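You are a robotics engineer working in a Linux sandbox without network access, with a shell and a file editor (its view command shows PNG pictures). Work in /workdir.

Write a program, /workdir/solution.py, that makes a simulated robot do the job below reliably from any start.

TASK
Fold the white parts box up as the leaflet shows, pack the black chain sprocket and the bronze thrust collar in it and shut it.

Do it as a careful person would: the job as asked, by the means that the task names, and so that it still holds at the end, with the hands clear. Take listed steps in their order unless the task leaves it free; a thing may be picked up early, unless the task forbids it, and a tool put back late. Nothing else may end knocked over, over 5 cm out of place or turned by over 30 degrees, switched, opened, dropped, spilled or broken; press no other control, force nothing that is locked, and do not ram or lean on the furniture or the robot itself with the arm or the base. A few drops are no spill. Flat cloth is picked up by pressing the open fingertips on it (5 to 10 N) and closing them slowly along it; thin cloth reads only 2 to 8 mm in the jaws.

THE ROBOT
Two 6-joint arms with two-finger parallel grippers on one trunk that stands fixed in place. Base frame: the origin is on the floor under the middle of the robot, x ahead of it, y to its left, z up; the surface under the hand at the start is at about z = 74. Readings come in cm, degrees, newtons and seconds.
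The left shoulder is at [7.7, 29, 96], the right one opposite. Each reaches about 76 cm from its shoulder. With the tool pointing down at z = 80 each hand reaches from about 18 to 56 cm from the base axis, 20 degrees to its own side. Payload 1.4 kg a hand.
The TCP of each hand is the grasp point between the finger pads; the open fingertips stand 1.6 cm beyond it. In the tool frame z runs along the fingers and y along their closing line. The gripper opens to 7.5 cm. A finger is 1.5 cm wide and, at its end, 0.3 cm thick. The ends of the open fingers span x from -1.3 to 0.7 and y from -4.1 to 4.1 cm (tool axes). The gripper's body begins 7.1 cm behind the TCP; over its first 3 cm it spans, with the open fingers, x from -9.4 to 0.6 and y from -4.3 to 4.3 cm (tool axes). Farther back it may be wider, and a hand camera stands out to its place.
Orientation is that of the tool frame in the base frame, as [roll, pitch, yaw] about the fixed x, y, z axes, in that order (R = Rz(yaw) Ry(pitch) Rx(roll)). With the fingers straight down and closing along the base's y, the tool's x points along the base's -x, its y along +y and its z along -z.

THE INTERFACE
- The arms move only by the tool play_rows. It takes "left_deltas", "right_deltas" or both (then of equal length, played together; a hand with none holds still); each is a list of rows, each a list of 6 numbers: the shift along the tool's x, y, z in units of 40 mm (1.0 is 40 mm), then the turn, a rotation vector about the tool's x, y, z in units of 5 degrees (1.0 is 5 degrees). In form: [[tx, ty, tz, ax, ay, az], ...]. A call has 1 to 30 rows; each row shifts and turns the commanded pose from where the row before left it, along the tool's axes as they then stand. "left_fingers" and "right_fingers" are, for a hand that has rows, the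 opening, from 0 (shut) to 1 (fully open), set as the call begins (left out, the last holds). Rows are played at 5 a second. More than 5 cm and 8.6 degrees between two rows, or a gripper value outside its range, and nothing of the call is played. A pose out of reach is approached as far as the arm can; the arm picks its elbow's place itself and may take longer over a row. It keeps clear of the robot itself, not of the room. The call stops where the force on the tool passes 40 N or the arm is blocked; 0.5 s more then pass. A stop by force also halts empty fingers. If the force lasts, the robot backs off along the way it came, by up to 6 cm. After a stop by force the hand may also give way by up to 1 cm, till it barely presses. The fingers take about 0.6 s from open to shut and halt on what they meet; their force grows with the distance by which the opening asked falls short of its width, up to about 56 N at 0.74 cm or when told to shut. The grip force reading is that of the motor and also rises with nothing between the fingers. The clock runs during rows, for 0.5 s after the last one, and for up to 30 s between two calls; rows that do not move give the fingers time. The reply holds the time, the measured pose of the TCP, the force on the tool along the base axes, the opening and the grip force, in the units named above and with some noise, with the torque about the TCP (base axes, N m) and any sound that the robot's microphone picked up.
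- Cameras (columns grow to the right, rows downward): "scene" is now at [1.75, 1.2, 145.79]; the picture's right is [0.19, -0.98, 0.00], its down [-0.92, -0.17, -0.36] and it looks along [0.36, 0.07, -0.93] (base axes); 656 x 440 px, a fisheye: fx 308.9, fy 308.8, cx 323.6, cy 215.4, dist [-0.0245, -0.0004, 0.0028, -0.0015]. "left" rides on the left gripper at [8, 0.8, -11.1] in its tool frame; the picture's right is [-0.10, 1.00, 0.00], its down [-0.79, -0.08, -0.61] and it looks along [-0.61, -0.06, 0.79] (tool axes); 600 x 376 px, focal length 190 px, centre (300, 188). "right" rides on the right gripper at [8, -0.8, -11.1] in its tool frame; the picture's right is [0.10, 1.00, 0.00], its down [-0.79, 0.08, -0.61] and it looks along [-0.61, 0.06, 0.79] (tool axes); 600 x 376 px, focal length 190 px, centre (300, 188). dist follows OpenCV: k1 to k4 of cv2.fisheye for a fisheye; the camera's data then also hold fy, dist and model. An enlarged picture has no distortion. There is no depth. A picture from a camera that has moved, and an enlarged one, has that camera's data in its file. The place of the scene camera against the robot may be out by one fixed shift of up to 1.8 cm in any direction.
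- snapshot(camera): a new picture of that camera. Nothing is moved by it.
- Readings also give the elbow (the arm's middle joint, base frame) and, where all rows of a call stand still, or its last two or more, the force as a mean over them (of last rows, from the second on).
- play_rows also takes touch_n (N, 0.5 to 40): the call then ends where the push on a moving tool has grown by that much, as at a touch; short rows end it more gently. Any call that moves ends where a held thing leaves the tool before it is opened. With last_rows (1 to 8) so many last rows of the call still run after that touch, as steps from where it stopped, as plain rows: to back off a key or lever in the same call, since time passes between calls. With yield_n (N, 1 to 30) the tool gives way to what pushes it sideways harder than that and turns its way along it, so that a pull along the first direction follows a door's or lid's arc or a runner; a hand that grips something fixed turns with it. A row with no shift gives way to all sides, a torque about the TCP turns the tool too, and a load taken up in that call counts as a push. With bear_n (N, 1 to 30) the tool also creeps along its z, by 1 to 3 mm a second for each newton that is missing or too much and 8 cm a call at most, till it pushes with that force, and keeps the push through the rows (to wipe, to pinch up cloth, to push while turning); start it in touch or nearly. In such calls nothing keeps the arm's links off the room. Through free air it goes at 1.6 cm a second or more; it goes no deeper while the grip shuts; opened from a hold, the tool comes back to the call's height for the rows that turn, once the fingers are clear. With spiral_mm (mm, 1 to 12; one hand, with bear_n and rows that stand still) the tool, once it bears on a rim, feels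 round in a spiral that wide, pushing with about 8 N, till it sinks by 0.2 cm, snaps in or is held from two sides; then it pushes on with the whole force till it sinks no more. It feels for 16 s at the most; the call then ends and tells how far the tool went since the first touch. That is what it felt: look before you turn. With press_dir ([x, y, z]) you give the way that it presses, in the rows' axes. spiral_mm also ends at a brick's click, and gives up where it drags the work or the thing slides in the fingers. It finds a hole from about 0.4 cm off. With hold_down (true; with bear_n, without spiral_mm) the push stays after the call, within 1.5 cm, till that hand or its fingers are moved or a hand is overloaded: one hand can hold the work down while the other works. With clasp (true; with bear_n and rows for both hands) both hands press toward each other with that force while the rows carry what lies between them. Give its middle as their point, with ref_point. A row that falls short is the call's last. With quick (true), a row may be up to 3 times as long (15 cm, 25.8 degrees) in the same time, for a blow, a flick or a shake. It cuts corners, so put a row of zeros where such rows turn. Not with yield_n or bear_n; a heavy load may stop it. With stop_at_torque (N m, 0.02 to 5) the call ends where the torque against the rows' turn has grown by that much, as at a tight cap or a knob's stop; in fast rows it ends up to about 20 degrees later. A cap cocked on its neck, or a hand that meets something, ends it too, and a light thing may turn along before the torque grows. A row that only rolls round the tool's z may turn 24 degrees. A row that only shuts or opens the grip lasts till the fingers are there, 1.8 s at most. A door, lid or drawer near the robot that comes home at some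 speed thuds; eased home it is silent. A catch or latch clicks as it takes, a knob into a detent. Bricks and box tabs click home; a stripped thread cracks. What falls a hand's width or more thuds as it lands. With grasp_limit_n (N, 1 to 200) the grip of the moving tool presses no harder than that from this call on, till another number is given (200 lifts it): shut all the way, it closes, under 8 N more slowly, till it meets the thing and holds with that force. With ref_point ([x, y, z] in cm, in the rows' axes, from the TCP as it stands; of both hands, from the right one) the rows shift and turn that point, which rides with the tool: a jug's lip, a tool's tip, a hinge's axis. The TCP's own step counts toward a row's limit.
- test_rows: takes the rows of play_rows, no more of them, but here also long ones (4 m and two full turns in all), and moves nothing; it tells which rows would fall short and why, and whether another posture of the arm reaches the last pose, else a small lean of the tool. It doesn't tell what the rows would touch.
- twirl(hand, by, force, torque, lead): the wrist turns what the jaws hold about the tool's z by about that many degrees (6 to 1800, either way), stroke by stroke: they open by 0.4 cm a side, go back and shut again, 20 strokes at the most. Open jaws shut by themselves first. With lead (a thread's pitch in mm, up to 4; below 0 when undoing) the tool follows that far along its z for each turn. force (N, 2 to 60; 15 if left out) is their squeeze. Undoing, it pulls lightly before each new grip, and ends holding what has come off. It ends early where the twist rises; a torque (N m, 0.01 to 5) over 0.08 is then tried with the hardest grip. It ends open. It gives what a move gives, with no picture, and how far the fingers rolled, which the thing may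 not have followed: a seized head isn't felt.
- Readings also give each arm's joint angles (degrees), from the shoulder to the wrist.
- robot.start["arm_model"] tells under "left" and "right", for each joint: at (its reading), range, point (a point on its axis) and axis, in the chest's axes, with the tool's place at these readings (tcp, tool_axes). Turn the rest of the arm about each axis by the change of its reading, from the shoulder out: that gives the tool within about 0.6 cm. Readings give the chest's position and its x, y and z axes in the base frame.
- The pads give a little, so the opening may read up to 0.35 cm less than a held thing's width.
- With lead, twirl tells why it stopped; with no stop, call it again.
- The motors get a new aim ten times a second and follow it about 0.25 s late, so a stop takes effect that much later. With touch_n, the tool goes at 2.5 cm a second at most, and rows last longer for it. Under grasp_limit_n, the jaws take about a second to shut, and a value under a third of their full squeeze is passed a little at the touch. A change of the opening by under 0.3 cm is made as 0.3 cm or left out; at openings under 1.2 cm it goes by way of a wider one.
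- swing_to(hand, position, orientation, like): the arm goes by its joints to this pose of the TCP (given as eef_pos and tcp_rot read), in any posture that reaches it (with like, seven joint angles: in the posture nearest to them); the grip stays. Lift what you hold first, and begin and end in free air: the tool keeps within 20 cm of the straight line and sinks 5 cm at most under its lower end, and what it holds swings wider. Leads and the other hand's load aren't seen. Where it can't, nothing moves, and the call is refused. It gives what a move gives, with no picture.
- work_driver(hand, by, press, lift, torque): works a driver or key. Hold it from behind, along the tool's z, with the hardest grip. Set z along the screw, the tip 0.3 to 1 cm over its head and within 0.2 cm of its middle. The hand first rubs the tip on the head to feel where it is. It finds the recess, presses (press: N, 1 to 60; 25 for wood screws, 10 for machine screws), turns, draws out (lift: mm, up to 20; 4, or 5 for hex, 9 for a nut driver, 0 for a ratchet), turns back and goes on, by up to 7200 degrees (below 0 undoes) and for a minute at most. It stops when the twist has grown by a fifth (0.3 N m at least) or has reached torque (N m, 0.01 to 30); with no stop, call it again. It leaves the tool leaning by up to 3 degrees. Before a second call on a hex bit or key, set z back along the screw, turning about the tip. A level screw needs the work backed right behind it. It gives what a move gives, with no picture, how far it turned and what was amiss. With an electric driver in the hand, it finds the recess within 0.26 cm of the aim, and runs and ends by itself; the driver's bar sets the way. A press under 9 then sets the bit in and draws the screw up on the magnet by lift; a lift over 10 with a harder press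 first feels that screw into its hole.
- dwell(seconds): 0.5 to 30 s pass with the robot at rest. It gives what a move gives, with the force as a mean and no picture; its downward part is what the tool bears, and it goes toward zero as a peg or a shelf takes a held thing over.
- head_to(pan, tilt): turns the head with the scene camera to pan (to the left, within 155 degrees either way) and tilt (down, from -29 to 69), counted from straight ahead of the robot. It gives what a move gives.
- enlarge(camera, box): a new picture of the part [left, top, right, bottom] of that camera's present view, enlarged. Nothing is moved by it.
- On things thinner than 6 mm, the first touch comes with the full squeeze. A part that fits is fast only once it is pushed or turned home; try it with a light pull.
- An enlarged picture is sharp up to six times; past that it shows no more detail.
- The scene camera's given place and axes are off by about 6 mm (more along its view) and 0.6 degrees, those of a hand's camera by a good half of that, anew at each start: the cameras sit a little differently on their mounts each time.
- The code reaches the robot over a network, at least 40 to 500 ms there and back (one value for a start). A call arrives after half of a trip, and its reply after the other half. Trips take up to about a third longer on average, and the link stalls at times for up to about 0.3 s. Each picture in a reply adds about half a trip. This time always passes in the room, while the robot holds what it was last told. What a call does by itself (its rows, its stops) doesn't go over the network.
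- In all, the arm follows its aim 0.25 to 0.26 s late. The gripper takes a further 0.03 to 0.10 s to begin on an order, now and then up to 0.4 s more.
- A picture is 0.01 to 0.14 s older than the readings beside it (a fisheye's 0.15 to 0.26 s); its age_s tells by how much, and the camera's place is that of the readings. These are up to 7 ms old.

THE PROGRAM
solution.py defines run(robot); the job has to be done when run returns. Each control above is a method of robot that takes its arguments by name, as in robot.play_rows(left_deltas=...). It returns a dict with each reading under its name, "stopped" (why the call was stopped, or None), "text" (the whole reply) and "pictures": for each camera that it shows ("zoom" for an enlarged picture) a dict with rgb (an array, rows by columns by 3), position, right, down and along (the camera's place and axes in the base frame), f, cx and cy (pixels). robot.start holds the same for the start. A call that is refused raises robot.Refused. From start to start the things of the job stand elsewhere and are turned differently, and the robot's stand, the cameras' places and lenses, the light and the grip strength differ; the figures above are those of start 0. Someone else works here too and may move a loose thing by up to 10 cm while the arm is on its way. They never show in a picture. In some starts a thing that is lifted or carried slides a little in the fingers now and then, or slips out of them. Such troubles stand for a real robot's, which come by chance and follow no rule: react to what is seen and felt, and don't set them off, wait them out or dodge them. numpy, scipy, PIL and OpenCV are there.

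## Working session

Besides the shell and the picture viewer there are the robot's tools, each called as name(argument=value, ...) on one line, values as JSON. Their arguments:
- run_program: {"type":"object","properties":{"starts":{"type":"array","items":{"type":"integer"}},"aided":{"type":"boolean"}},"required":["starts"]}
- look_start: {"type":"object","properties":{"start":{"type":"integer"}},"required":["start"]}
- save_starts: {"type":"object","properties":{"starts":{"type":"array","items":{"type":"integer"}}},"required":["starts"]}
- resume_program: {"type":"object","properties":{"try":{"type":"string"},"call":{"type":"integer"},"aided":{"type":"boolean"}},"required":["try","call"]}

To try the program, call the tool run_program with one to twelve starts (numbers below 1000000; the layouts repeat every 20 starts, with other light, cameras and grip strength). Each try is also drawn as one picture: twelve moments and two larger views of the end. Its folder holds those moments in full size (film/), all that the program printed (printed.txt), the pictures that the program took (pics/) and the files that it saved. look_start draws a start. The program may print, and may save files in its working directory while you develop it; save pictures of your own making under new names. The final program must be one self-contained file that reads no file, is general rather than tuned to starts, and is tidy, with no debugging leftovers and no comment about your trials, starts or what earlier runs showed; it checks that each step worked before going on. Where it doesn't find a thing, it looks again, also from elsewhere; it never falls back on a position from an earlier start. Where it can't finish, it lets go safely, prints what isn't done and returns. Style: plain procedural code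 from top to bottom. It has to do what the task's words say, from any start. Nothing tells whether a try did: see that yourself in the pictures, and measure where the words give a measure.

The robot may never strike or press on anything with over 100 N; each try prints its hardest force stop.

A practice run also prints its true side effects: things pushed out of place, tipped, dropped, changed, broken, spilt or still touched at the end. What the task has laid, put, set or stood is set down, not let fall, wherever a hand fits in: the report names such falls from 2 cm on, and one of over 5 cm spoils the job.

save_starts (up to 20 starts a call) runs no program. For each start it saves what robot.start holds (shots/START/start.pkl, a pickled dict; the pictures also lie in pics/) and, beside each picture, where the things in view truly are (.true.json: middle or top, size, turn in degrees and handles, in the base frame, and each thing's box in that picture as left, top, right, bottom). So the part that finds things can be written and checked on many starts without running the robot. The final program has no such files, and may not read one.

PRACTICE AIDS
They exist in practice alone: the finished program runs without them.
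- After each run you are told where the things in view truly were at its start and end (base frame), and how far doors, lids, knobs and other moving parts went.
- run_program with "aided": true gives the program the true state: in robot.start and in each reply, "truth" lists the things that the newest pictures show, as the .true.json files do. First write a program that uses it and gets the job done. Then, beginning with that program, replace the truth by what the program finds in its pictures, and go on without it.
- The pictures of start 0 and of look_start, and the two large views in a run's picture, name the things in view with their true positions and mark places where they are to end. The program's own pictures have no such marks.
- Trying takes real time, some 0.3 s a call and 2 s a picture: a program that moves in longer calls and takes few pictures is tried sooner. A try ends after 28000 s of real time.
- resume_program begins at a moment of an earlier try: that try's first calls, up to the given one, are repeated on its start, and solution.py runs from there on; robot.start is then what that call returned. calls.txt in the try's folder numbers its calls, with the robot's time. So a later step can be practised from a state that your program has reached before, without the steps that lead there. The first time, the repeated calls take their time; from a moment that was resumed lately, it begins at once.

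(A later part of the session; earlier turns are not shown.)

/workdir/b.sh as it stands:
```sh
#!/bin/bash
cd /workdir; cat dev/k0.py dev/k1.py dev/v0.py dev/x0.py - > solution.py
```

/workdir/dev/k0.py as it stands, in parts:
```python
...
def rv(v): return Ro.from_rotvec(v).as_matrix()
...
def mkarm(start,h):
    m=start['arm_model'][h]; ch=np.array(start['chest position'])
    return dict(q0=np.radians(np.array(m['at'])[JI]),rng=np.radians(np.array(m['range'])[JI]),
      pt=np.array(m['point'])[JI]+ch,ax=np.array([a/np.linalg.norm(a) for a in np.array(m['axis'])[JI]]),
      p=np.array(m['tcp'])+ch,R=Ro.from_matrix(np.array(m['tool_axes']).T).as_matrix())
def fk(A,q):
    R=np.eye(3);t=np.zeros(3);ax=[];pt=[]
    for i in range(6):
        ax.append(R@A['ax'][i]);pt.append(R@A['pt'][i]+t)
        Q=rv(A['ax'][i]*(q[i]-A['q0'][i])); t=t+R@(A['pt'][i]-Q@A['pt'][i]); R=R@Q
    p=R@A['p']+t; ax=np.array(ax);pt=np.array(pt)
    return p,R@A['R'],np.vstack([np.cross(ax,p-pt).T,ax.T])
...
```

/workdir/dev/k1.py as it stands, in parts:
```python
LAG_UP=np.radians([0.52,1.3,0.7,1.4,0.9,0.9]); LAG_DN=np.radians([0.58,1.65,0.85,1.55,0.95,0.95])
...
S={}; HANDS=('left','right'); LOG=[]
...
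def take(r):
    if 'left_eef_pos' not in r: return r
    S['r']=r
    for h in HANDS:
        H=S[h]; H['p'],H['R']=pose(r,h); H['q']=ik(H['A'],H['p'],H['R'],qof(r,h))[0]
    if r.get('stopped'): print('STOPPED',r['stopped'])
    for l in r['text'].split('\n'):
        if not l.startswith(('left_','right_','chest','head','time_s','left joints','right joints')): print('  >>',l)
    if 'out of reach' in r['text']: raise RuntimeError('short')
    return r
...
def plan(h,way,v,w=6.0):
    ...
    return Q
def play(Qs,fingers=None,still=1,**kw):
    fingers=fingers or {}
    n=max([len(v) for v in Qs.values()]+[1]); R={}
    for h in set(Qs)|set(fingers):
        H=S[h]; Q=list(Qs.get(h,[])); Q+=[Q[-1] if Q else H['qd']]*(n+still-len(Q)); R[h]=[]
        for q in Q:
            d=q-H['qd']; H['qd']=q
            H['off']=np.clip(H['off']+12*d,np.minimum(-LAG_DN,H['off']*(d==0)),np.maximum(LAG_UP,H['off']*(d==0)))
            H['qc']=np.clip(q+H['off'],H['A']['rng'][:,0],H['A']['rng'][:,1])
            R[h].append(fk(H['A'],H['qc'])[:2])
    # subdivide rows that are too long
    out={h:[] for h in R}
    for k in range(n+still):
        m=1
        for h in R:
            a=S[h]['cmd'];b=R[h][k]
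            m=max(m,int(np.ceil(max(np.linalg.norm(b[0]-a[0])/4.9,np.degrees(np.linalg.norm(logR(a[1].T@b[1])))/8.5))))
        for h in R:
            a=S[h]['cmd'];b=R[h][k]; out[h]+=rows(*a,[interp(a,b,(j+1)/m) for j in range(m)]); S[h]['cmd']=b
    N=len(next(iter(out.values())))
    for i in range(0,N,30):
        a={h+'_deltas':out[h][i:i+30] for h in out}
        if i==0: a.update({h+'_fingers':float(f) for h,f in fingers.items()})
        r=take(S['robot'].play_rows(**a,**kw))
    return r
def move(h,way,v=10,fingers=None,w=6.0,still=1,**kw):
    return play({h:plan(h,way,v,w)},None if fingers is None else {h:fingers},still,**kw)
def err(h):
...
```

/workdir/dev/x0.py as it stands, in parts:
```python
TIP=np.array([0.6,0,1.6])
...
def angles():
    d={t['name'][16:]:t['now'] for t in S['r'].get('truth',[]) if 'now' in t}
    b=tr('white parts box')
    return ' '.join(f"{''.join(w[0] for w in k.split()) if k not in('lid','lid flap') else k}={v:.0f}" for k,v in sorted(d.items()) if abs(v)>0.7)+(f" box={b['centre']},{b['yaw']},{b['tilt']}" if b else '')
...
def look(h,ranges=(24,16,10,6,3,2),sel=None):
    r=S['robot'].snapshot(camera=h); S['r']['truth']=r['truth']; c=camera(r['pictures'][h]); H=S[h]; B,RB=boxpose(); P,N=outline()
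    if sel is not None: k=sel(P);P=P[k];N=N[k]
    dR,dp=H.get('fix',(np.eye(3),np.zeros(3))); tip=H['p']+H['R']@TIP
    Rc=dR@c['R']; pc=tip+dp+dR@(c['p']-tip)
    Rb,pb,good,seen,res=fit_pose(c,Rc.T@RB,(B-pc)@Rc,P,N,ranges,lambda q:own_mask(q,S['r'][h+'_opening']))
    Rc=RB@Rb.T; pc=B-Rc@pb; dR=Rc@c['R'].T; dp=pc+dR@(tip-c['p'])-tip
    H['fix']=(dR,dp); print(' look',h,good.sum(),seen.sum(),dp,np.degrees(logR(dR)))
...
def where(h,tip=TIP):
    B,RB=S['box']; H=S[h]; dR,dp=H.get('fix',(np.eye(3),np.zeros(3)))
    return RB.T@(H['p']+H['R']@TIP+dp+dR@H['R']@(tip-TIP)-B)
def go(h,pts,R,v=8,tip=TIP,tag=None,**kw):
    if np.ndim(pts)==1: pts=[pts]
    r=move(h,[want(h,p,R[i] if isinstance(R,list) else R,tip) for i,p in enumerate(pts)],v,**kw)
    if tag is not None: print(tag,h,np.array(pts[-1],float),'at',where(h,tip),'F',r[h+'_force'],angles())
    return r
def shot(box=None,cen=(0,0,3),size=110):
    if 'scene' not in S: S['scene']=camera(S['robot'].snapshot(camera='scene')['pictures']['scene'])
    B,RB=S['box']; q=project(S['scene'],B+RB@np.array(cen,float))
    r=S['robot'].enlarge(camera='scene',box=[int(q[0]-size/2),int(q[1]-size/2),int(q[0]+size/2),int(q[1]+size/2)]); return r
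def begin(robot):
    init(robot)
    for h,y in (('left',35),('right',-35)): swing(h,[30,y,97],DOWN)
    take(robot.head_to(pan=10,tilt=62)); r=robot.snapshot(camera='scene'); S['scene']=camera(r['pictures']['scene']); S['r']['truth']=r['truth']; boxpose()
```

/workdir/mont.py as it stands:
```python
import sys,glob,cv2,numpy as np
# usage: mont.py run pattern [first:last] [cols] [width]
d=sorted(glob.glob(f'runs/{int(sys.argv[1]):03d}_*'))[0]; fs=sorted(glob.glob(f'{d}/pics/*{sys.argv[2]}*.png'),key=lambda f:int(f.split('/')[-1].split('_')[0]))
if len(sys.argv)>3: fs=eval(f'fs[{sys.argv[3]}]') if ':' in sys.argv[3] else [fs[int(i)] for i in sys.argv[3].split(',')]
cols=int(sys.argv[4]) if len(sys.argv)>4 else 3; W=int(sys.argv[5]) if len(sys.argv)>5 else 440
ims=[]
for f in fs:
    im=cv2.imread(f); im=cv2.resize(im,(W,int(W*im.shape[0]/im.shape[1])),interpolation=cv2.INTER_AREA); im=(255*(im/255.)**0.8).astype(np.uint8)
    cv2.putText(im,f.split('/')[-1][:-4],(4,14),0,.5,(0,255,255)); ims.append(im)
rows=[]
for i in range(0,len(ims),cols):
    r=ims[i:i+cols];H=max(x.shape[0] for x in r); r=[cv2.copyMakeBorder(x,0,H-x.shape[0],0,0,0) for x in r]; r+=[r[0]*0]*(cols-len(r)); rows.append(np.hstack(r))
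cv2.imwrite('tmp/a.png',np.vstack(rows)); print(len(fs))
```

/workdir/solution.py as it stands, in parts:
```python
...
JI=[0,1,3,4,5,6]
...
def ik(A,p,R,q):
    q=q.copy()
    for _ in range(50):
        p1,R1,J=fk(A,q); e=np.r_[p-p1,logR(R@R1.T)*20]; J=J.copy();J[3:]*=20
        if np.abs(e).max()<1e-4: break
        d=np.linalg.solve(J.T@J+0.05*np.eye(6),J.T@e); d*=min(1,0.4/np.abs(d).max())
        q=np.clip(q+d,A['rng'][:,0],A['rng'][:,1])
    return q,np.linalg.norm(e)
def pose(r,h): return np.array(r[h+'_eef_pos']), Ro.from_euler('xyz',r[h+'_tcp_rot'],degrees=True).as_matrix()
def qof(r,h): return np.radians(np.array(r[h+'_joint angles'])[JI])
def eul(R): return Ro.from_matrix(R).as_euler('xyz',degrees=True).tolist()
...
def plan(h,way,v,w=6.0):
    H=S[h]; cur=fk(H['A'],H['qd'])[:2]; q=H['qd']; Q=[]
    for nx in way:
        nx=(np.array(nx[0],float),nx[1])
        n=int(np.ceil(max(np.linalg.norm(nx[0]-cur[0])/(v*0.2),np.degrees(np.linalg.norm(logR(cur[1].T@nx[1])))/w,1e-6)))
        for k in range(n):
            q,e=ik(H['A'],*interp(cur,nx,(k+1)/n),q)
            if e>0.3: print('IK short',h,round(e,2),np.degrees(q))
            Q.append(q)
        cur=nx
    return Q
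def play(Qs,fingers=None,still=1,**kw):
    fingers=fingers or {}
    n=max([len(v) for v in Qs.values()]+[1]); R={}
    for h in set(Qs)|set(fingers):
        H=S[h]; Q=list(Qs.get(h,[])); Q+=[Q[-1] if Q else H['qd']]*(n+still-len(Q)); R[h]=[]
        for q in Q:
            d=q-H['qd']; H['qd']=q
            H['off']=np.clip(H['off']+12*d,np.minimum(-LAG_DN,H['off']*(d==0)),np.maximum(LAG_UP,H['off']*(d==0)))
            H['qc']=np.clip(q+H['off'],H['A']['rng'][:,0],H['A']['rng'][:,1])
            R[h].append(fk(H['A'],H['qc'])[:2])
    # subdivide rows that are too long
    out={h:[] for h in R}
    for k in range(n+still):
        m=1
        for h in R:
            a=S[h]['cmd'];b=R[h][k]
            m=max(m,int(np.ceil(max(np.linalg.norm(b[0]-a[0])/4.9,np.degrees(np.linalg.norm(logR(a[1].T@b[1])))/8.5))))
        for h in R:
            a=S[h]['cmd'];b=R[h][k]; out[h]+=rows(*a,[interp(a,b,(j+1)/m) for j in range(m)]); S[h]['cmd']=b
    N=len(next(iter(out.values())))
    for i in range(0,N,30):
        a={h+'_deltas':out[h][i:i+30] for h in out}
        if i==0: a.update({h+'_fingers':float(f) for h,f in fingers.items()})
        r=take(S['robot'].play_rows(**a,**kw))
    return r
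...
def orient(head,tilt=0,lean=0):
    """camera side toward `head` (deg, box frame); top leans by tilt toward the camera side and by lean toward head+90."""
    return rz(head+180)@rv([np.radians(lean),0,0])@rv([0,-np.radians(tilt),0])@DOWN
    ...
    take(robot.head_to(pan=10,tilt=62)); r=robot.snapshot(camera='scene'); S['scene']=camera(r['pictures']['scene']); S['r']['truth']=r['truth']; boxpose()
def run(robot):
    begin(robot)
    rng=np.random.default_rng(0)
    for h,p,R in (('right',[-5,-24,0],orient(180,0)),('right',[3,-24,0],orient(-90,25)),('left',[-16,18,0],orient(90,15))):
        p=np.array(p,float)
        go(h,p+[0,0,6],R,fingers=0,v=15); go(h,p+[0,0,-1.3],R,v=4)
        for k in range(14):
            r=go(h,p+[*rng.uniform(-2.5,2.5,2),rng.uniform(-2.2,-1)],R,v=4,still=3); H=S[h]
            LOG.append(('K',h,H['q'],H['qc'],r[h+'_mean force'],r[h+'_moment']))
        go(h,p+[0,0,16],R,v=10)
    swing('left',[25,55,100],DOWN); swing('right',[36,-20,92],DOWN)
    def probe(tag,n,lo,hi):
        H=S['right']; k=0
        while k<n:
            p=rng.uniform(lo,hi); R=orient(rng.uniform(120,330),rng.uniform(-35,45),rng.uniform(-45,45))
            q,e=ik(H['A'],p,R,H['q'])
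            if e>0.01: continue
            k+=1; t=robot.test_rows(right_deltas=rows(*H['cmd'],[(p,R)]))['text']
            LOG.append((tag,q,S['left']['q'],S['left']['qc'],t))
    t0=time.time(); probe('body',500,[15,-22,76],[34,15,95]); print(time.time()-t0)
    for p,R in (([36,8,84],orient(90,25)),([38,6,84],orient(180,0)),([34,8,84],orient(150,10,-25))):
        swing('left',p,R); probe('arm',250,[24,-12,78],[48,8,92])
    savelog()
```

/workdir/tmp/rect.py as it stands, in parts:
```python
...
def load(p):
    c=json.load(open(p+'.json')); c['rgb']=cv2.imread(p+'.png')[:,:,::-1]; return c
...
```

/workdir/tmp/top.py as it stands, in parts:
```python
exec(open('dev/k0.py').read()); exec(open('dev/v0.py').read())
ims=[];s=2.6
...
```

run_program(starts=[6], aided=true)

```text
start 6: the program crashed; ended at 109 s after 50 calls; force stops 1, the hardest at 40 N; side effects: none; picture: runs/013_start6/film.png
truly, at the start (base frame, cm): white parts box middle [39.1, 4.6, 74.1], turned 0.0 degrees; black chain sprocket middle [34.1, -24.8, 74.8], turned -45.0 degrees; white parts box inside top [39.1, 4.8, 74.3], turned 0.0 degrees; bronze thrust collar middle [52.1, -18.4, 74.8], turned 160.0 degrees; white parts box left side middle [28.7, 4.6, 74.1], turned to -0.0 degrees (shut 90.0, open 0.0); white parts box left back ear middle [28.7, 14.9, 74.1], turned to 0.0 degrees (shut 90.0, open 0.0); white parts box back wall middle [39.1, 15.0, 74.1], turned to -0.0 degrees (shut 90.0, open 0.0); white parts box left front ear middle [28.7, -5.6, 74.1], turned to -0.0 degrees (shut 90.0, open 0.0); white parts box front wall middle [39.1, -5.8, 74.1], turned to -0.0 degrees (shut 90.0, open 0.0); white parts box right side middle [49.5,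 4.6, 74.1], turned to -0.0 degrees (shut 90.0, open 0.0); white parts box left lid wing middle [29.9, 25.3, 74.1], turned to 0.0 degrees (shut 90.0, open 0.0); white parts box wall top middle [39.1, -8.9, 74.1], turned to -0.0 degrees (shut 90.0, open 0.0); white parts box lid middle [39.2, 24.9, 74.1], turned to 0.0 degrees (shut 90.0, open 0.0); white parts box right back ear middle [49.5, 14.8, 74.1], turned to 0.0 degrees (shut 90.0, open 0.0); white parts box inner wall middle [39.1, -12.0, 74.1], turned to -0.0 degrees (shut 90.0, open 0.0); white parts box right front ear middle [49.5, -5.7, 74.1], turned to -0.0 degrees (shut 90.0, open 0.0)
truly, at the end (base frame, cm): white parts box middle [39.1, 4.6, 74.1], turned 0.0 degrees; black chain sprocket middle [34.1, -24.8, 74.8], turned -45.0 degrees; white parts box inside top [39.1, 4.8, 74.3], turned 0.0 degrees; bronze thrust collar middle [52.1, -18.4, 74.8], turned 160.0 degrees; white parts box left lid wing middle [29.9, 25.3, 74.1], turned to 0.0 degrees (shut 90.0, open 0.0); white parts box left back ear middle [28.7, 14.9, 74.1], turned to 0.0 degrees (shut 90.0, open 0.0); white parts box lid middle [39.2, 24.9, 74.1], turned to 0.0 degrees (shut 90.0, open 0.0); white parts box inner wall middle [39.1, -12.0, 74.1], turned to -0.0 degrees (shut 90.0, open 0.0); white parts box back wall middle [39.1, 15.0, 74.1], turned to -0.0 degrees (shut 90.0, open 0.0); white parts box wall top middle [39.1, -8.9, 74.1], turned to -0.0 degrees (shut 90.0, open 0.0); white parts box left side middle [28.7, 4.6, 74.1], turned to -0.0 degrees (shut 90.0, open 0.0); white parts box lid flap middle [39.2, 34.4, 74.1], turned to 0.0 degrees (shut 90.0, open 0.0); white parts box front wall middle [39.1, -5.8,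 74.1], turned to -0.0 degrees (shut 90.0, open 0.0); white parts box right front ear middle [49.5, -5.7, 74.1], turned to -0.0 degrees (shut 90.0, open 0.0); white parts box left front ear middle [28.7, -5.6, 74.1], turned to -0.0 degrees (shut 90.0, open 0.0); white parts box right lid wing middle [48.5, 25.2, 74.1], turned to 0.0 degrees (shut 90.0, open 0.0)
truly, parts that move: white parts box left side turns from 90 (shut) to 0 (open) degrees: -0 at the start, -0 to -0 on the way, -0 at the end; white parts box left back ear turns from 90 (shut) to 0 (open) degrees: 0 at the start, 0 to 0 on the way, 0 at the end; white parts box back wall turns from 90 (shut) to 0 (open) degrees: -0 at the start, -0 to -0 on the way, -0 at the end; white parts box left front ear turns from 90 (shut) to 0 (open) degrees: -0 at the start, -0 to -0 on the way, -0 at the end; white parts box front wall turns from 90 (shut) to 0 (open) degrees: -0 at the start, -0 to -0 on the way, -0 at the end; white parts box right side turns from 90 (shut) to 0 (open) degrees: -0 at the start, -0 to -0 on the way, -0 at the end; white parts box left lid wing turns from 90 (shut) to 0 (open) degrees: 0 at the start, 0 to 0 on the way, 0 at the end; white parts box wall top turns from 90 (shut) to 0 (open) degrees: -0 at the start, -0 to -0 on the way, -0 at the end
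STOPPED stopped in row 10 (left hand): the force on the tool passed its limit at 40 N (the readings are from after the stop); the commanded pose is now the measured one
  >> stops so far: 1, the hardest at 40 N
  >> stopped in row 10 (left hand): the force on the tool passed its limit at 40 N (the readings are from after the stop); the commanded pose is now the measured one
  >> stops so far: 1, the hardest at 40 N
  >> stops so far: 1, the hardest at 40 N
  >> stops so far: 1, the hardest at 40 N
  >> stops so far: 1, the hardest at 40 N
  >> stops so far: 1, the hardest at 40 N
  >> stops so far: 1, the hardest at 40 N
  >> stops so far: 1, the hardest at 40 N
  >> stops so far: 1, the hardest at 40 N
  >> stops so far: 1, the hardest at 40 N
  >> left hand out of reach, approached as far as the arm can: row 1 (row 1: the arm would meet the robot's body; short by 0.8 cm and 1.0 degrees)
  >> stops so far: 1, the hardest at 40 N
Traceback (most recent call last):
  File "solution.py", line 213, in run
    r=go(h,p+[*rng.uniform(-2.5,2.5,2),rng.uniform(-2.2,-1)],R,v=4,still=3); H=S[h]
  File "solution.py", line 195, in go
    r=move(h,[want(h,p,R[i] if isinstance(R,list) else R,tip) for i,p in enumerate(pts)],v,**kw)
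  File "solution.py", line 95, in move
    return play({h:plan(h,way,v,w)},None if fingers is None else {h:fingers},still,**kw)
  File "solution.py", line 92, in play
    r=take(S['robot'].play_rows(**a,**kw))
  File "solution.py", line 51, in take
    if 'out of reach' in r['text']: raise RuntimeError('short')
                                    ^^^^^^^^^^^^^^^^^^^^^^^^^^^
RuntimeError: short
```

```bash
cd /workdir; python3 - <<'E'
s=open('dev/k1.py').read()
s=s.replace("""    if r.get('stopped'): print('STOPPED',r['stopped'])
""","""    if r.get('stopped'):
        for h in HANDS:
            H=S[h]; H['cmd']=(H['p'],H['R']); H['qc']=H['q'].copy(); H['qd']=H['q'].copy(); H['off']=np.zeros(6)
""").replace("'left joints','right joints'","'left joints','right joints','stops so far'")
open('dev/k1.py','w').write(s)
s=open('solution.py').read()
s=s[s.index('def run(robot)'):].replace(",('left',[-16,18,0],orient(90,15))",",('left',[-3,38,0],orient(150,15))").replace("rng.uniform(-2.2,-1)","rng.uniform(-1.5,-0.8)").replace("p+[0,0,-1.3]","p+[0,0,-1]")
import subprocess; subprocess.run('./b.sh',input=s.encode())
E
```

```text
(no output)
```

run_program(starts=[6], aided=true)

```text
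start 6: the program ran to its end; ended at 452 s after 1310 calls; force stops 0; side effects: none; picture: runs/014_start6/film.png
truly, at the start (base frame, cm): white parts box middle [39.1, 4.6, 74.1], turned 0.0 degrees; black chain sprocket middle [34.1, -24.8, 74.8], turned -45.0 degrees; white parts box inside top [39.1, 4.8, 74.3], turned 0.0 degrees; bronze thrust collar middle [52.1, -18.4, 74.8], turned 160.0 degrees; white parts box left side middle [28.7, 4.6, 74.1], turned to -0.0 degrees (shut 90.0, open 0.0); white parts box left back ear middle [28.7, 14.9, 74.1], turned to 0.0 degrees (shut 90.0, open 0.0); white parts box back wall middle [39.1, 15.0, 74.1], turned to -0.0 degrees (shut 90.0, open 0.0); white parts box left front ear middle [28.7, -5.6, 74.1], turned to -0.0 degrees (shut 90.0, open 0.0); white parts box front wall middle [39.1, -5.8, 74.1], turned to -0.0 degrees (shut 90.0, open 0.0); white parts box right side middle [49.5, 4.6, 74.1], turned to -0.0 degrees (shut 90.0, open 0.0); white parts box left lid wing middle [29.9, 25.3, 74.1], turned to 0.0 degrees (shut 90.0, open 0.0); white parts box wall top middle [39.1, -8.9, 74.1], turned to -0.0 degrees (shut 90.0, open 0.0); white parts box lid middle [39.2, 24.9, 74.1], turned to 0.0 degrees (shut 90.0, open 0.0); white parts box right back ear middle [49.5, 14.8, 74.1], turned to 0.0 degrees (shut 90.0, open 0.0); white parts box inner wall middle [39.1, -12.0, 74.1], turned to -0.0 degrees (shut 90.0, open 0.0); white parts box right front ear middle [49.5, -5.7, 74.1], turned to -0.0 degrees (shut 90.0, open 0.0)
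truly, at the end (base frame, cm): white parts box middle [39.1, 4.6, 74.1], turned 0.0 degrees; black chain sprocket middle [34.1, -24.8, 74.8], turned -45.0 degrees; white parts box inside top [39.1, 4.8, 74.3], turned 0.0 degrees; bronze thrust collar middle [52.1, -18.4, 74.8], turned 160.0 degrees; white parts box left side middle [28.7, 4.6, 74.1], turned to -0.0 degrees (shut 90.0, open 0.0); white parts box left back ear middle [28.7, 14.9, 74.1], turned to 0.0 degrees (shut 90.0, open 0.0); white parts box back wall middle [39.1, 15.0, 74.1], turned to -0.0 degrees (shut 90.0, open 0.0); white parts box left front ear middle [28.7, -5.6, 74.1], turned to -0.0 degrees (shut 90.0, open 0.0); white parts box front wall middle [39.1, -5.8, 74.1], turned to -0.0 degrees (shut 90.0, open 0.0); white parts box right side middle [49.5, 4.6, 74.1], turned to -0.0 degrees (shut 90.0, open 0.0); white parts box left lid wing middle [29.9, 25.3, 74.1], turned to 0.0 degrees (shut 90.0, open 0.0); white parts box right back ear middle [49.5, 14.8, 74.1], turned to 0.0 degrees (shut 90.0, open 0.0); white parts box inner wall middle [39.1, -12.0, 74.1], turned to -0.0 degrees (shut 90.0, open 0.0); white parts box lid middle [39.2, 24.9, 74.1], turned to 0.0 degrees (shut 90.0, open 0.0); white parts box wall top middle [39.1, -8.9, 74.1], turned to -0.0 degrees (shut 90.0, open 0.0); white parts box right front ear middle [49.5, -5.7, 74.1], turned to -0.0 degrees (shut 90.0, open 0.0)
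truly, parts that move: white parts box left side turns from 90 (shut) to 0 (open) degrees: -0 at the start, -0 to -0 on the way, -0 at the end; white parts box left back ear turns from 90 (shut) to 0 (open) degrees: 0 at the start, 0 to 0 on the way, 0 at the end; white parts box back wall turns from 90 (shut) to 0 (open) degrees: -0 at the start, -0 to -0 on the way, -0 at the end; white parts box left front ear turns from 90 (shut) to 0 (open) degrees: -0 at the start, -0 to -0 on the way, -0 at the end; white parts box front wall turns from 90 (shut) to 0 (open) degrees: -0 at the start, -0 to -0 on the way, -0 at the end; white parts box right side turns from 90 (shut) to 0 (open) degrees: -0 at the start, -0 to -0 on the way, -0 at the end; white parts box left lid wing turns from 90 (shut) to 0 (open) degrees: 0 at the start, 0 to 0 on the way, 0 at the end; white parts box wall top turns from 90 (shut) to 0 (open) degrees: -0 at the start, -0 to -0 on the way, -0 at the end
432.14225006103516
```

```bash
cd /workdir; cat > tmp/an5.py <<'E'
exec(open('dev/k0.py').read())
import re,collections
from scipy.optimize import least_squares
am,ch,L=pickle.load(open('runs/014_start6/log.pkl','rb'))
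st={'arm_model':am,'chest position':ch}; A={h:mkarm(st,h) for h in('left','right')}
K=[l for l in L if l[0]=='K']
X=[];Y=[];Js=[];Fs=[]
for _,h,q,qc,F,M in K:
    J=fk(A[h],q)[2].copy();J[:3]/=100; X.append(qc-q);Y.append(J.T@np.r_[F,M]);Js.append(J);Fs.append(np.r_[F,M])
X=np.array(X);Y=np.array(Y);Fs=np.array(Fs)
for i in range(6):
    c=np.polyfit(X[:,i],Y[:,i],1); print(i,c,np.std(Y[:,i]-np.polyval(c,X[:,i])).round(3),np.std(Y[:,i]).round(3),np.degrees(X[:,i]).std().round(1))
def res(k): return np.concatenate([(-np.linalg.solve(J.T,k*x)-F)[:3] for J,x,F in zip(Js,X,Fs)])
z=least_squares(res,np.array([80,80,80,10,10,10.]));print(z.x,np.std(z.fun))
def res(k): return np.concatenate([(-np.linalg.lstsq(J[:3].T,k*x,rcond=None)[0]-F[:3]) for J,x,F in zip(Js,X,Fs)])
z=least_squares(res,np.array([80,80,80,10,10,10.]));print(z.x,np.std(z.fun))
for tag in('body','arm'):
    print(collections.Counter(re.sub(r'[\d.]+','#',l[4]) for l in L if l[0]==tag).most_common(8))
for h in A: print(h,A[h]['pt'],np.degrees(A[h]['q0']))
E
python3 tmp/an5.py
```

```text
0 [-55.46  -0.1 ] 0.277 1.066 1.1
1 [-10.74  -1.73] 0.744 0.805 1.6
2 [-80.    -0.09] 0.301 1.563 1.1
3 [-13.59  -0.08] 1.091 1.202 2.1
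4 [-12.9   -0.02] 0.223 0.599 2.5
5 [-7.37  0.02] 0.133 0.223 1.4
[ 47.22  53.04  20.12  15.61 -21.34   7.83] 1.7238682162603671
[55.32 44.84 82.36 25.66 17.87 22.04] 1.8286422891313412
[('every row is in reach', 398), ("right hand would fall short: row # (row #: the arm would meet the robot's body; short by # cm and # degrees; no clear posture reaches the last pose from here)", 49), ("right hand would fall short: row # (row #: the arm would meet the robot's body; short by # cm and # degrees; no clear posture reaches the last pose from here; it does with the tool turned by [-#, #, -#] degrees about the base axes)", 20), ("right hand would fall short: row # (row #: the arm would meet the robot's body; short by # cm and # degrees; no clear posture reaches the last pose from here; it does with the tool turned by [-#, #, #] degrees about the base axes)", 18), ("right hand would fall short: row # (row #: the arm would meet the robot's body; short by # cm and # degrees; no clear posture reaches the last pose from here; it does with the tool turned by [#, #, -#] degrees about the base axes)", 6), ("right hand would fall short: row # (row #: the arm would meet the robot's body; short by # cm and # degrees; no clear posture reaches the last pose from here; it does with the tool turned by [#, #, #] degrees about the base axes)", 4), ("right hand would fall short: row # (row #: the arm would meet the robot's body; short by # cm and # degrees; no clear posture reaches the last pose from here; it does with the tool turned by [-#, -#, -#] degrees about the base axes)", 2), ('right hand would fall short: row # (row #: the arm would meet the other arm; short by # cm and # degrees; no clear posture reaches the last pose from here; it does with the tool turned by [#, #, #] degrees about the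 base axes)', 1)]
[('every row is in reach', 460), ('right hand would fall short: row # (row #: the arm would meet the other arm; short by # cm and # degrees; no clear posture reaches the last pose from here; it does with the tool turned by [#, #, #] degrees about the base axes)', 72), ('right hand would fall short: row # (row #: the arm would meet the other arm; short by # cm and # degrees; no clear posture reaches the last pose from here; it does with the tool turned by [#, -#, #] degrees about the base axes)', 57), ('right hand would fall short: row # (row #: the arm would meet the other arm; short by # cm and # degrees; no clear posture reaches the last pose from here; it does with the tool turned by [#, #, -#] degrees about the base axes)', 44), ('right hand would fall short: row # (row #: the arm would meet the other arm; short by # cm and # degrees; no clear posture reaches the last pose from here; it does with the tool turned by [#, -#, -#] degrees about the base axes)', 30), ('right hand would fall short: row # (row #: the arm would meet the other arm; short by # cm and # degrees; no clear posture reaches the last pose from here)', 28), ('right hand would fall short: row # (row #: the arm would meet the other arm; short by # cm and # degrees; another posture of the arm reaches the last pose)', 24), ('right hand would fall short: row # (row #: the arm would meet the other arm; short by # cm and # degrees; no clear posture reaches the last pose from here; it does with the tool turned by [-#, -#, -#] degrees about the base axes)', 12)]
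left [[  6.    30.    91.9 ]
 [  7.62  28.83  95.99]
 [ 16.11  22.73 120.23]
 [ 36.58   8.03 119.19]
 [ 39.87   5.67 111.84]
 [ 36.66   7.9  108.26]] [35.69 23.32 82.81 73.12 88.98 34.8 ]
right [[  6.   -30.    91.9 ]
 [  7.53 -31.29  95.99]
 [  9.3  -32.79 122.29]
 [ 28.49 -49.   124.63]
 [ 31.47 -51.53 117.21]
 [ 28.43 -48.99 113.7 ]] [-40.21   5.05  93.38  81.84  90.37 -39.32]
```

```bash
cd /workdir; cat > dev/col.py <<'E'
def joints(A,q):
    R=np.eye(3);t=np.zeros(3);ax=[];pt=[]
    for i in range(6):
        ax.append(R@A['ax'][i]);pt.append(R@A['pt'][i]+t)
        Q=rv(A['ax'][i]*(q[i]-A['q0'][i])); t=t+R@(A['pt'][i]-Q@A['pt'][i]); R=R@Q
    return np.array(pt),np.array(ax),R@A['p']+t,R@A['R']
def tool_balls(op=0):
    B=[]
    for s in (1,-1):
        y=op/2
        B+=[(0.05,s*(y+.12),1.2,0.45),(0.1,s*(y+.3),-1,0.5),(-2,s*(y+.3),-1,0.5),(-0.2,s*(y+.6),-3.5,0.8),(-4.2,s*(y+.6),-3.5,0.8),(-0.5,s*(y+1.2),-6,1.2),(-4.5,s*(y+1.2),-6,1.2),(-8.4,s*(y+1.2),-6.4,1.2)]
        B+=[(x,s*3.4,-8.6,1.5) for x in (-8.2,-5.7,-3.2,-0.7)]
    B+=[(-8.2,0,-8.6,1.5),(-0.7,0,-8.6,1.5),(-4.4,0,-11,3),(-4.4,0,-14,3),(-4.4,0,-17,3),(8.7,0,-12,1.8),(1.5,0,-12.3,.6),(4.5,0,-12.3,.6)]
    return np.array(B,float)
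def balls(A,q,op=0):
    pt,ax,p,R=joints(A,q); T=tool_balls(op); out=[np.c_[T[:,:3]@R.T+p,T[:,3]]]
    out_=np.cross(ax[3],np.cross(pt[4]-pt[3],ax[3]))
    e=[(pt[4],3.3),(pt[4]+(pt[4]-pt[5])@ax[4]*ax[4]*0.6,3.0),(pt[3],3.6),((pt[3]+pt[4])/2,3.0)]
    e+=[(pt[2]+(pt[3]-pt[2])*t,3.4) for t in (0,.2,.4,.6,.8)]
    out.append(np.array([np.r_[c,r] for c,r in e])); return np.vstack(out)
def gap(a,b): return (np.linalg.norm(a[:,None,:3]-b[None,:,:3],axis=2)-a[:,None,3]-b[None,:,3]).min()
E
cat > tmp/an6.py <<'E'
exec(open('dev/k0.py').read());exec(open('dev/col.py').read())
from scipy.optimize import minimize
am,ch,L=pickle.load(open('runs/014_start6/log.pkl','rb'))
st={'arm_model':am,'chest position':ch}; A={h:mkarm(st,h) for h in('left','right')}
D=[(gap(balls(A['right'],l[1]),balls(A['left'],l[2])),'other arm' in l[4]) for l in L if l[0]=='arm' and "robot's body" not in l[4] and 'joint' not in l[4]]
D=np.array(D,float)
for a in np.arange(-1,8,1): k=(D[:,0]>=a)&(D[:,0]<a+1); print(a,k.sum(),D[k,1].sum())
Bd=[(balls(A['right'],l[1]),"robot's body" in l[4]) for l in L if l[0]=='body' and 'other arm' not in l[4]]
X=np.array([b for b,_ in Bd]);y=np.array([v for _,v in Bd])
def dist(z):
    pil=np.hypot(X[...,0],X[...,1])-z[0]-X[...,3]
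    d=np.stack([np.abs(X[...,0])-z[1],np.abs(X[...,1])-36,np.maximum(z[2]-X[...,2],X[...,2]-z[3])],-1)
    bar=np.linalg.norm(np.maximum(d,0),axis=-1)+np.minimum(d.max(-1),0)-X[...,3]
    return np.minimum(pil,bar).min(1),pil,bar
def loss(z): d=dist(z)[0]; return np.logaddexp(0,np.where(y,d,-d)*2).sum()
for z0 in ([6,10,86,92],[10,10,80,100],[8,14,88,96]):
    z=minimize(loss,z0,method='Nelder-Mead').x; d,pil,bar=dist(z); print(z,loss(z),((d<0)!=y).sum(),y.sum(),np.sort(d[y])[-6:],np.sort(d[~y])[:6],(pil.min(1)<0).sum(),(bar.min(1)<0).sum())
E
python3 tmp/an6.py
```

```text
-1 61 39.0
0 48 15.0
1 60 9.0
2 46 6.0
3 45 2.0
4 35 0.0
5 37 5.0
6 34 0.0
7 27 0.0
[ -1.71  16.24 -45.05  86.06] 81.7006151436748 19 101 [0.37 1.14 3.24 4.32 4.94 8.43] [-1.08 -0.64 -0.49 -0.48 -0.44 -0.32] 0 100
[-2.03 16.24 72.68 86.06] 81.7006152019157 19 101 [0.37 1.14 3.24 4.32 4.94 8.43] [-1.08 -0.64 -0.49 -0.48 -0.44 -0.32] 0 100
[-1.54 16.24 73.11 86.06] 81.7006152462763 19 101 [0.37 1.14 3.24 4.32 4.94 8.43] [-1.08 -0.64 -0.49 -0.48 -0.44 -0.32] 0 100
```

```bash
cd /workdir
python3 - <<'E'
s=open('/workdir/dev/k1.py').read()
s=s.replace("def play(Qs,fingers=None,still=1,**kw):\n    fingers=fingers or {}","KJ=np.array([70,80,80,10,10,10.])\ndef play(Qs,fingers=None,still=1,force=None,**kw):\n    fingers=fingers or {}; force=force or {}")
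s=s.replace("for h in set(Qs)|set(fingers):","for h in set(Qs)|set(fingers)|set(force):")
s=s.replace("        for q in Q:\n","        F0=H.get('F',np.zeros(3)); F1=H['F']=np.array(force.get(h,F0),float)\n        for k,q in enumerate(Q):\n            p_,R_,J=fk(H['A'],q); F=F0+(F1-F0)*min(1,(k+1)/n); bias=J.T@np.r_[F,np.cross(R_@TIP,F)]/100/KJ\n")
s=s.replace("np.clip(q+H['off'],","np.clip(q+H['off']+bias,")
s=s.replace("def move(h,way,v=10,fingers=None,w=6.0,still=1,**kw):\n    return play({h:plan(h,way,v,w)},None if fingers is None else {h:fingers},still,**kw)",
"def move(h,way,v=10,fingers=None,w=6.0,still=1,F=None,n=1,**kw):\n    Q=plan(h,way,v,w); Q+=[Q[-1]]*(n-len(Q))\n    return play({h:Q},None if fingers is None else {h:fingers},still,None if F is None else {h:S['box'][1]@np.array(F,float)},**kw)")
open('/workdir/dev/k1.py','w').write(s)
E
./b.sh <<'E'
def run(robot):
    begin(robot)
    RL=orient(90,25,20)
    go('left',[5,3,8],RL,fingers=0,v=15); look('left'); go('left',[5,3,2],RL); look('left')
    go('left',[5,3,0.3],RL,v=4); go('left',[5,3,0.3],RL,tag='press',F=[0,0,-18],n=4)
    RR=orient(-90,10,-8)
    go('right',[-14.0,2,6],RR,fingers=0,v=15); look('right'); go('right',[-13.9,2,1.0],RR); look('right')
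    go('right',[-13.9,2,0],RR,tag='down',v=3,F=[0,0,-1])
    go('right',[-13.4,2,0],RR,tag='in',v=3,F=[7,0,-1],n=5)
    for z in (0.3,0.6,1.0,2.0): go('right',[-13.4+z*z/11,2,z],RR,tag='up',v=2,F=[7-z*1.5,0,2],n=3)
    robot.snapshot(camera='right')
    RR=orient(-90,10,0)
    arc=lambda A:[[-7.65-4.3*np.cos(np.radians(a)),-2,4.3*np.sin(np.radians(a))] for a in A]
    go('right',arc([40]),RR,tag=50,v=3,F=[0,0,0])
    for b in (60,90,110,130,150):
        go('right',arc(np.linspace(40,b,5)),RR,tag=b,v=3)
        go('right',arc(np.linspace(b,20,7)),RR,tag='back',v=5)
        take(robot.dwell(seconds=10)); print(angles())
    shot(cen=(-8,0,3))
E
```

```text
(no output)
```

run_program(starts=[6], aided=true)

```text
start 6: the program crashed; ended at 19 s after 11 calls; force stops 0; side effects: order box is still touched; picture: runs/015_start6/film.png
truly, at the start (base frame, cm): white parts box middle [39.1, 4.6, 74.1], turned 0.0 degrees; black chain sprocket middle [34.1, -24.8, 74.8], turned -45.0 degrees; white parts box inside top [39.1, 4.8, 74.3], turned 0.0 degrees; bronze thrust collar middle [52.1, -18.4, 74.8], turned 160.0 degrees; white parts box left side middle [28.7, 4.6, 74.1], turned to -0.0 degrees (shut 90.0, open 0.0); white parts box left back ear middle [28.7, 14.9, 74.1], turned to 0.0 degrees (shut 90.0, open 0.0); white parts box back wall middle [39.1, 15.0, 74.1], turned to -0.0 degrees (shut 90.0, open 0.0); white parts box left front ear middle [28.7, -5.6, 74.1], turned to -0.0 degrees (shut 90.0, open 0.0); white parts box front wall middle [39.1, -5.8, 74.1], turned to -0.0 degrees (shut 90.0, open 0.0); white parts box right side middle [49.5, 4.6, 74.1], turned to -0.0 degrees (shut 90.0, open 0.0); white parts box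 left lid wing middle [29.9, 25.3, 74.1], turned to 0.0 degrees (shut 90.0, open 0.0); white parts box wall top middle [39.1, -8.9, 74.1], turned to -0.0 degrees (shut 90.0, open 0.0); white parts box lid middle [39.2, 24.9, 74.1], turned to 0.0 degrees (shut 90.0, open 0.0); white parts box right back ear middle [49.5, 14.8, 74.1], turned to 0.0 degrees (shut 90.0, open 0.0); white parts box inner wall middle [39.1, -12.0, 74.1], turned to -0.0 degrees (shut 90.0, open 0.0); white parts box right front ear middle [49.5, -5.7, 74.1], turned to -0.0 degrees (shut 90.0, open 0.0)
truly, at the end (base frame, cm): white parts box middle [39.2, 4.6, 74.1], turned 0.0 degrees; white parts box inside top [39.2, 4.7, 74.3], turned 0.0 degrees; bronze thrust collar middle [52.1, -18.4, 74.8], turned 160.0 degrees; white parts box right side middle [49.6, 4.5, 74.1], turned to 0.0 degrees (shut 90.0, open 0.0); white parts box back wall middle [39.2, 15.0, 74.1], turned to 0.0 degrees (shut 90.0, open 0.0); white parts box right back ear middle [49.6, 14.8, 74.1], turned to 0.0 degrees (shut 90.0, open 0.0); white parts box left side middle [28.8, 4.6, 74.2], turned to 0.0 degrees (shut 90.0, open 0.0); white parts box left front ear middle [28.8, -5.7, 74.2], turned to 0.0 degrees (shut 90.0, open 0.0); white parts box front wall middle [39.2, -5.9, 74.2], turned to 0.0 degrees (shut 90.0, open 0.0); white parts box right front ear middle [49.6, -5.7, 74.2], turned to 0.0 degrees (shut 90.0, open 0.0); white parts box left back ear middle [28.8, 14.8, 74.1], turned to 0.0 degrees (shut 90.0, open 0.0); white parts box wall top middle [39.2, -9.0, 74.2], turned to -0.0 degrees (shut 90.0, open 0.0); white parts box lid middle [39.3, 24.9, 74.2], turned to -0.0 degrees (shut 90.0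, open 0.0); white parts box right lid wing middle [48.6, 25.2, 74.2], turned to 0.0 degrees (shut 90.0, open 0.0); white parts box inner wall middle [39.2, -12.0, 74.2], turned to -0.0 degrees (shut 90.0, open 0.0); white parts box left lid wing middle [30.0, 25.2, 74.2], turned to 0.0 degrees (shut 90.0, open 0.0)
truly, parts that move: white parts box left side turns from 90 (shut) to 0 (open) degrees: -0 at the start, -0 to -0 on the way, 0 at the end; white parts box left back ear turns from 90 (shut) to 0 (open) degrees: 0 at the start, 0 to 0 on the way, 0 at the end; white parts box back wall turns from 90 (shut) to 0 (open) degrees: -0 at the start, -0 to -0 on the way, 0 at the end; white parts box left front ear turns from 90 (shut) to 0 (open) degrees: -0 at the start, -0 to -0 on the way, 0 at the end; white parts box front wall turns from 90 (shut) to 0 (open) degrees: -0 at the start, -0 to -0 on the way, 0 at the end; white parts box right side turns from 90 (shut) to 0 (open) degrees: -0 at the start, -0 to -0 on the way, 0 at the end; white parts box left lid wing turns from 90 (shut) to 0 (open) degrees: 0 at the start, 0 to 0 on the way, 0 at the end; white parts box wall top turns from 90 (shut) to 0 (open) degrees: -0 at the start, -0 to -0 on the way, -0 at the end
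 look left 108 108 [-0.57  0.24  0.19] [-1.22  0.87  1.79]
 look left 85 85 [-0.49  0.34  0.18] [-1.53  0.96  1.7 ]
press left [5.  3.  0.3] at [4.42 3.08 0.06] F [-1.4, 1.1, 24.2]  box=[39.2, 4.6, 74.1],0.0,0
  >> right hand out of reach, approached as far as the arm can: row 14 (row 14: the arm would meet the other arm; short by 2.1 cm and 4.0 degrees)
Traceback (most recent call last):
  File "solution.py", line 218, in run
    go('right',[-14.0,2,6],RR,fingers=0,v=15); look('right'); go('right',[-13.9,2,1.0],RR); look('right')
    ~~^^^^^^^^^^^^^^^^^^^^^^^^^^^^^^^^^^^^^^^
  File "solution.py", line 201, in go
    r=move(h,[want(h,p,R[i] if isinstance(R,list) else R,tip) for i,p in enumerate(pts)],v,**kw)
  File "solution.py", line 101, in move
    return play({h:Q},None if fingers is None else {h:fingers},still,None if F is None else {h:S['box'][1]@np.array(F,float)},**kw)
  File "solution.py", line 97, in play
    r=take(S['robot'].play_rows(**a,**kw))
  File "solution.py", line 53, in take
    if 'out of reach' in r['text']: raise RuntimeError('short')
                                    ^^^^^^^^^^^^^^^^^^^^^^^^^^^
RuntimeError: short
```

```bash
cd /workdir; cat >> dev/x0.py <<'E'
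def ori(head,du=0,dv=0):
    z=-np.array([np.tan(np.radians(du)),np.tan(np.radians(dv)),1]); z/=np.linalg.norm(z)
    x=np.array([np.cos(np.radians(head)),np.sin(np.radians(head)),0]); x=x-x[2]*z*0; x[2]=-(x[:2]@z[:2])/z[2]; x/=np.linalg.norm(x)
    return np.c_[x,np.cross(z,x),z]
E
sed -i 's#dev/v0.py dev/x0.py#dev/col.py dev/v0.py dev/x0.py#' b.sh
cat > dry.py <<'E'
import sys,json,pickle
src=open('solution.py').read(); exec(src)
n=int(sys.argv[1]); st=pickle.load(open(f'shots/{n}/start.pkl','rb'))
T={}
for c in ['scene','left','right']:
    for t in json.load(open(f'shots/{n}/pics/000_{c}.true.json'))['things']: T[t['name']]=t
def body_gap(b):
    d=np.c_[b[:,0]-16.2,b[:,2]-86.0]; bar=np.linalg.norm(np.maximum(d,0),axis=1)+np.minimum(d.max(1),0)-b[:,3]
    return min(bar.min(),(np.hypot(b[:,0],b[:,1])-8-b[:,3]).min())
class Mock:
    Refused=RuntimeError
    def __init__(s):
        s.start=dict(st,truth=list(T.values())); s.A={h:mkarm(st,h) for h in HANDS}; s.q={h:qof(st,h) for h in HANDS}; s.c={}; s.op={h:7.5 for h in HANDS}; s.n=0
    def rep(s,**k):
        r=dict(text='',stopped=None,truth=list(T.values()),pictures=dict(st['pictures'],zoom=st['pictures']['scene']),time_s=0)
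        for h in HANDS:
            q=S[h].get('qd',s.q[h]) if k.get('play') else s.q[h]; p,R,_=fk(s.A[h],q)
            r.update({h+'_eef_pos':p,h+'_tcp_rot':eul(R),h+'_joint angles':np.insert(np.degrees(q),2,0),h+'_force':[0,0,0],h+'_opening':s.op[h],h+'_gripper_force':0})
        return r
    def swing_to(s,hand,position,orientation,like=None):
        s.c[hand]=(np.array(position),Ro.from_euler('xyz',orientation,degrees=True).as_matrix()); s.q[hand]=ik(s.A[hand],*s.c[hand],s.q[hand] if like is None else np.radians(like)[JI])[0]; return s.rep()
    def play_rows(s,**k):
        w=[99,99,99]
        for h in HANDS:
            if h+'_fingers' in k: s.op[h]=7.5*k[h+'_fingers']
        for i in range(len(k.get('left_deltas') or k.get('right_deltas'))):
            for h in HANDS:
                if h+'_deltas' in k:
                    d=np.array(k[h+'_deltas'][i]); p,R=s.c[h]; s.c[h]=(p+R@d[:3]*4,R@rv(np.radians(d[3:]*5))); s.q[h]=ik(s.A[h],*s.c[h],s.q[h])[0]
            B={h:balls(s.A[h],s.q[h],s.op[h]) for h in HANDS}
            w=np.minimum(w,[gap(B['left'],B['right']),min(body_gap(B[h]) for h in HANDS),min(np.degrees(np.minimum(s.q[h]-s.A[h]['rng'][:,0],s.A[h]['rng'][:,1]-s.q[h]).min()) for h in HANDS)])
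        if w[0]<2.5 or w[1]<1 or w[2]<2:
            import traceback; ln=[f.lineno-src[:src.rindex('def run(')].count('\n') for f in traceback.extract_stack() if f.name=='run']
            real_print('TIGHT line',ln,'arms/body/joint',w,{h:np.degrees(s.q[h]).round() for h in HANDS if h+'_deltas' in k})
        return s.rep(play=1)
    def __getattr__(s,n): return lambda **k: s.rep(play=1)
real_print=print
def print(*a,**k):
    if a and a[0]=='IK short': real_print(*a)
def look(*a,**k): pass
def shot(*a,**k): pass
run(Mock()); real_print('dry ok')
E
./b.sh <<'E'
def run(robot):
    begin(robot)
    RL=ori(90,15,25)
    go('left',[5,4,8],RL,fingers=0,v=15); look('left'); go('left',[5,4,2],RL); look('left')
    go('left',[5,4,0.3],RL,v=4); go('left',[5,4,0.3],RL,tag='press',F=[0,0,-14],n=4)
    RR=ori(-90,-8,-10)
    go('right',[-14.0,1,6],RR,fingers=0,v=15); look('right'); go('right',[-13.9,1,1.0],RR); look('right')
    go('right',[-13.9,1,0],RR,tag='down',v=3,F=[0,0,-1])
    go('right',[-13.4,1,0],RR,tag='in',v=3,F=[7,0,-1],n=5)
    for z in (0.3,0.6,1.0,2.0): go('right',[-13.4+z*z/11,1,z],RR,tag='up',v=2,F=[7-z*1.5,0,2],n=3)
    robot.snapshot(camera='right')
    RR=ori(-90,-8,-20)
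    arc=lambda A:[[-7.65-4.3*np.cos(np.radians(a)),-3,4.3*np.sin(np.radians(a))] for a in A]
    go('right',arc([40]),RR,tag=50,v=3,F=[0,0,0])
    for b in (60,90,110,130,150):
        go('right',arc(np.linspace(40,b,5)),RR,tag=b,v=3)
        go('right',arc(np.linspace(b,20,7)),RR,tag='back',v=5)
        take(robot.dwell(seconds=10)); print(angles())
    shot(cen=(-8,0,3))
E
python3 dry.py 6
```

```text
dry ok
```

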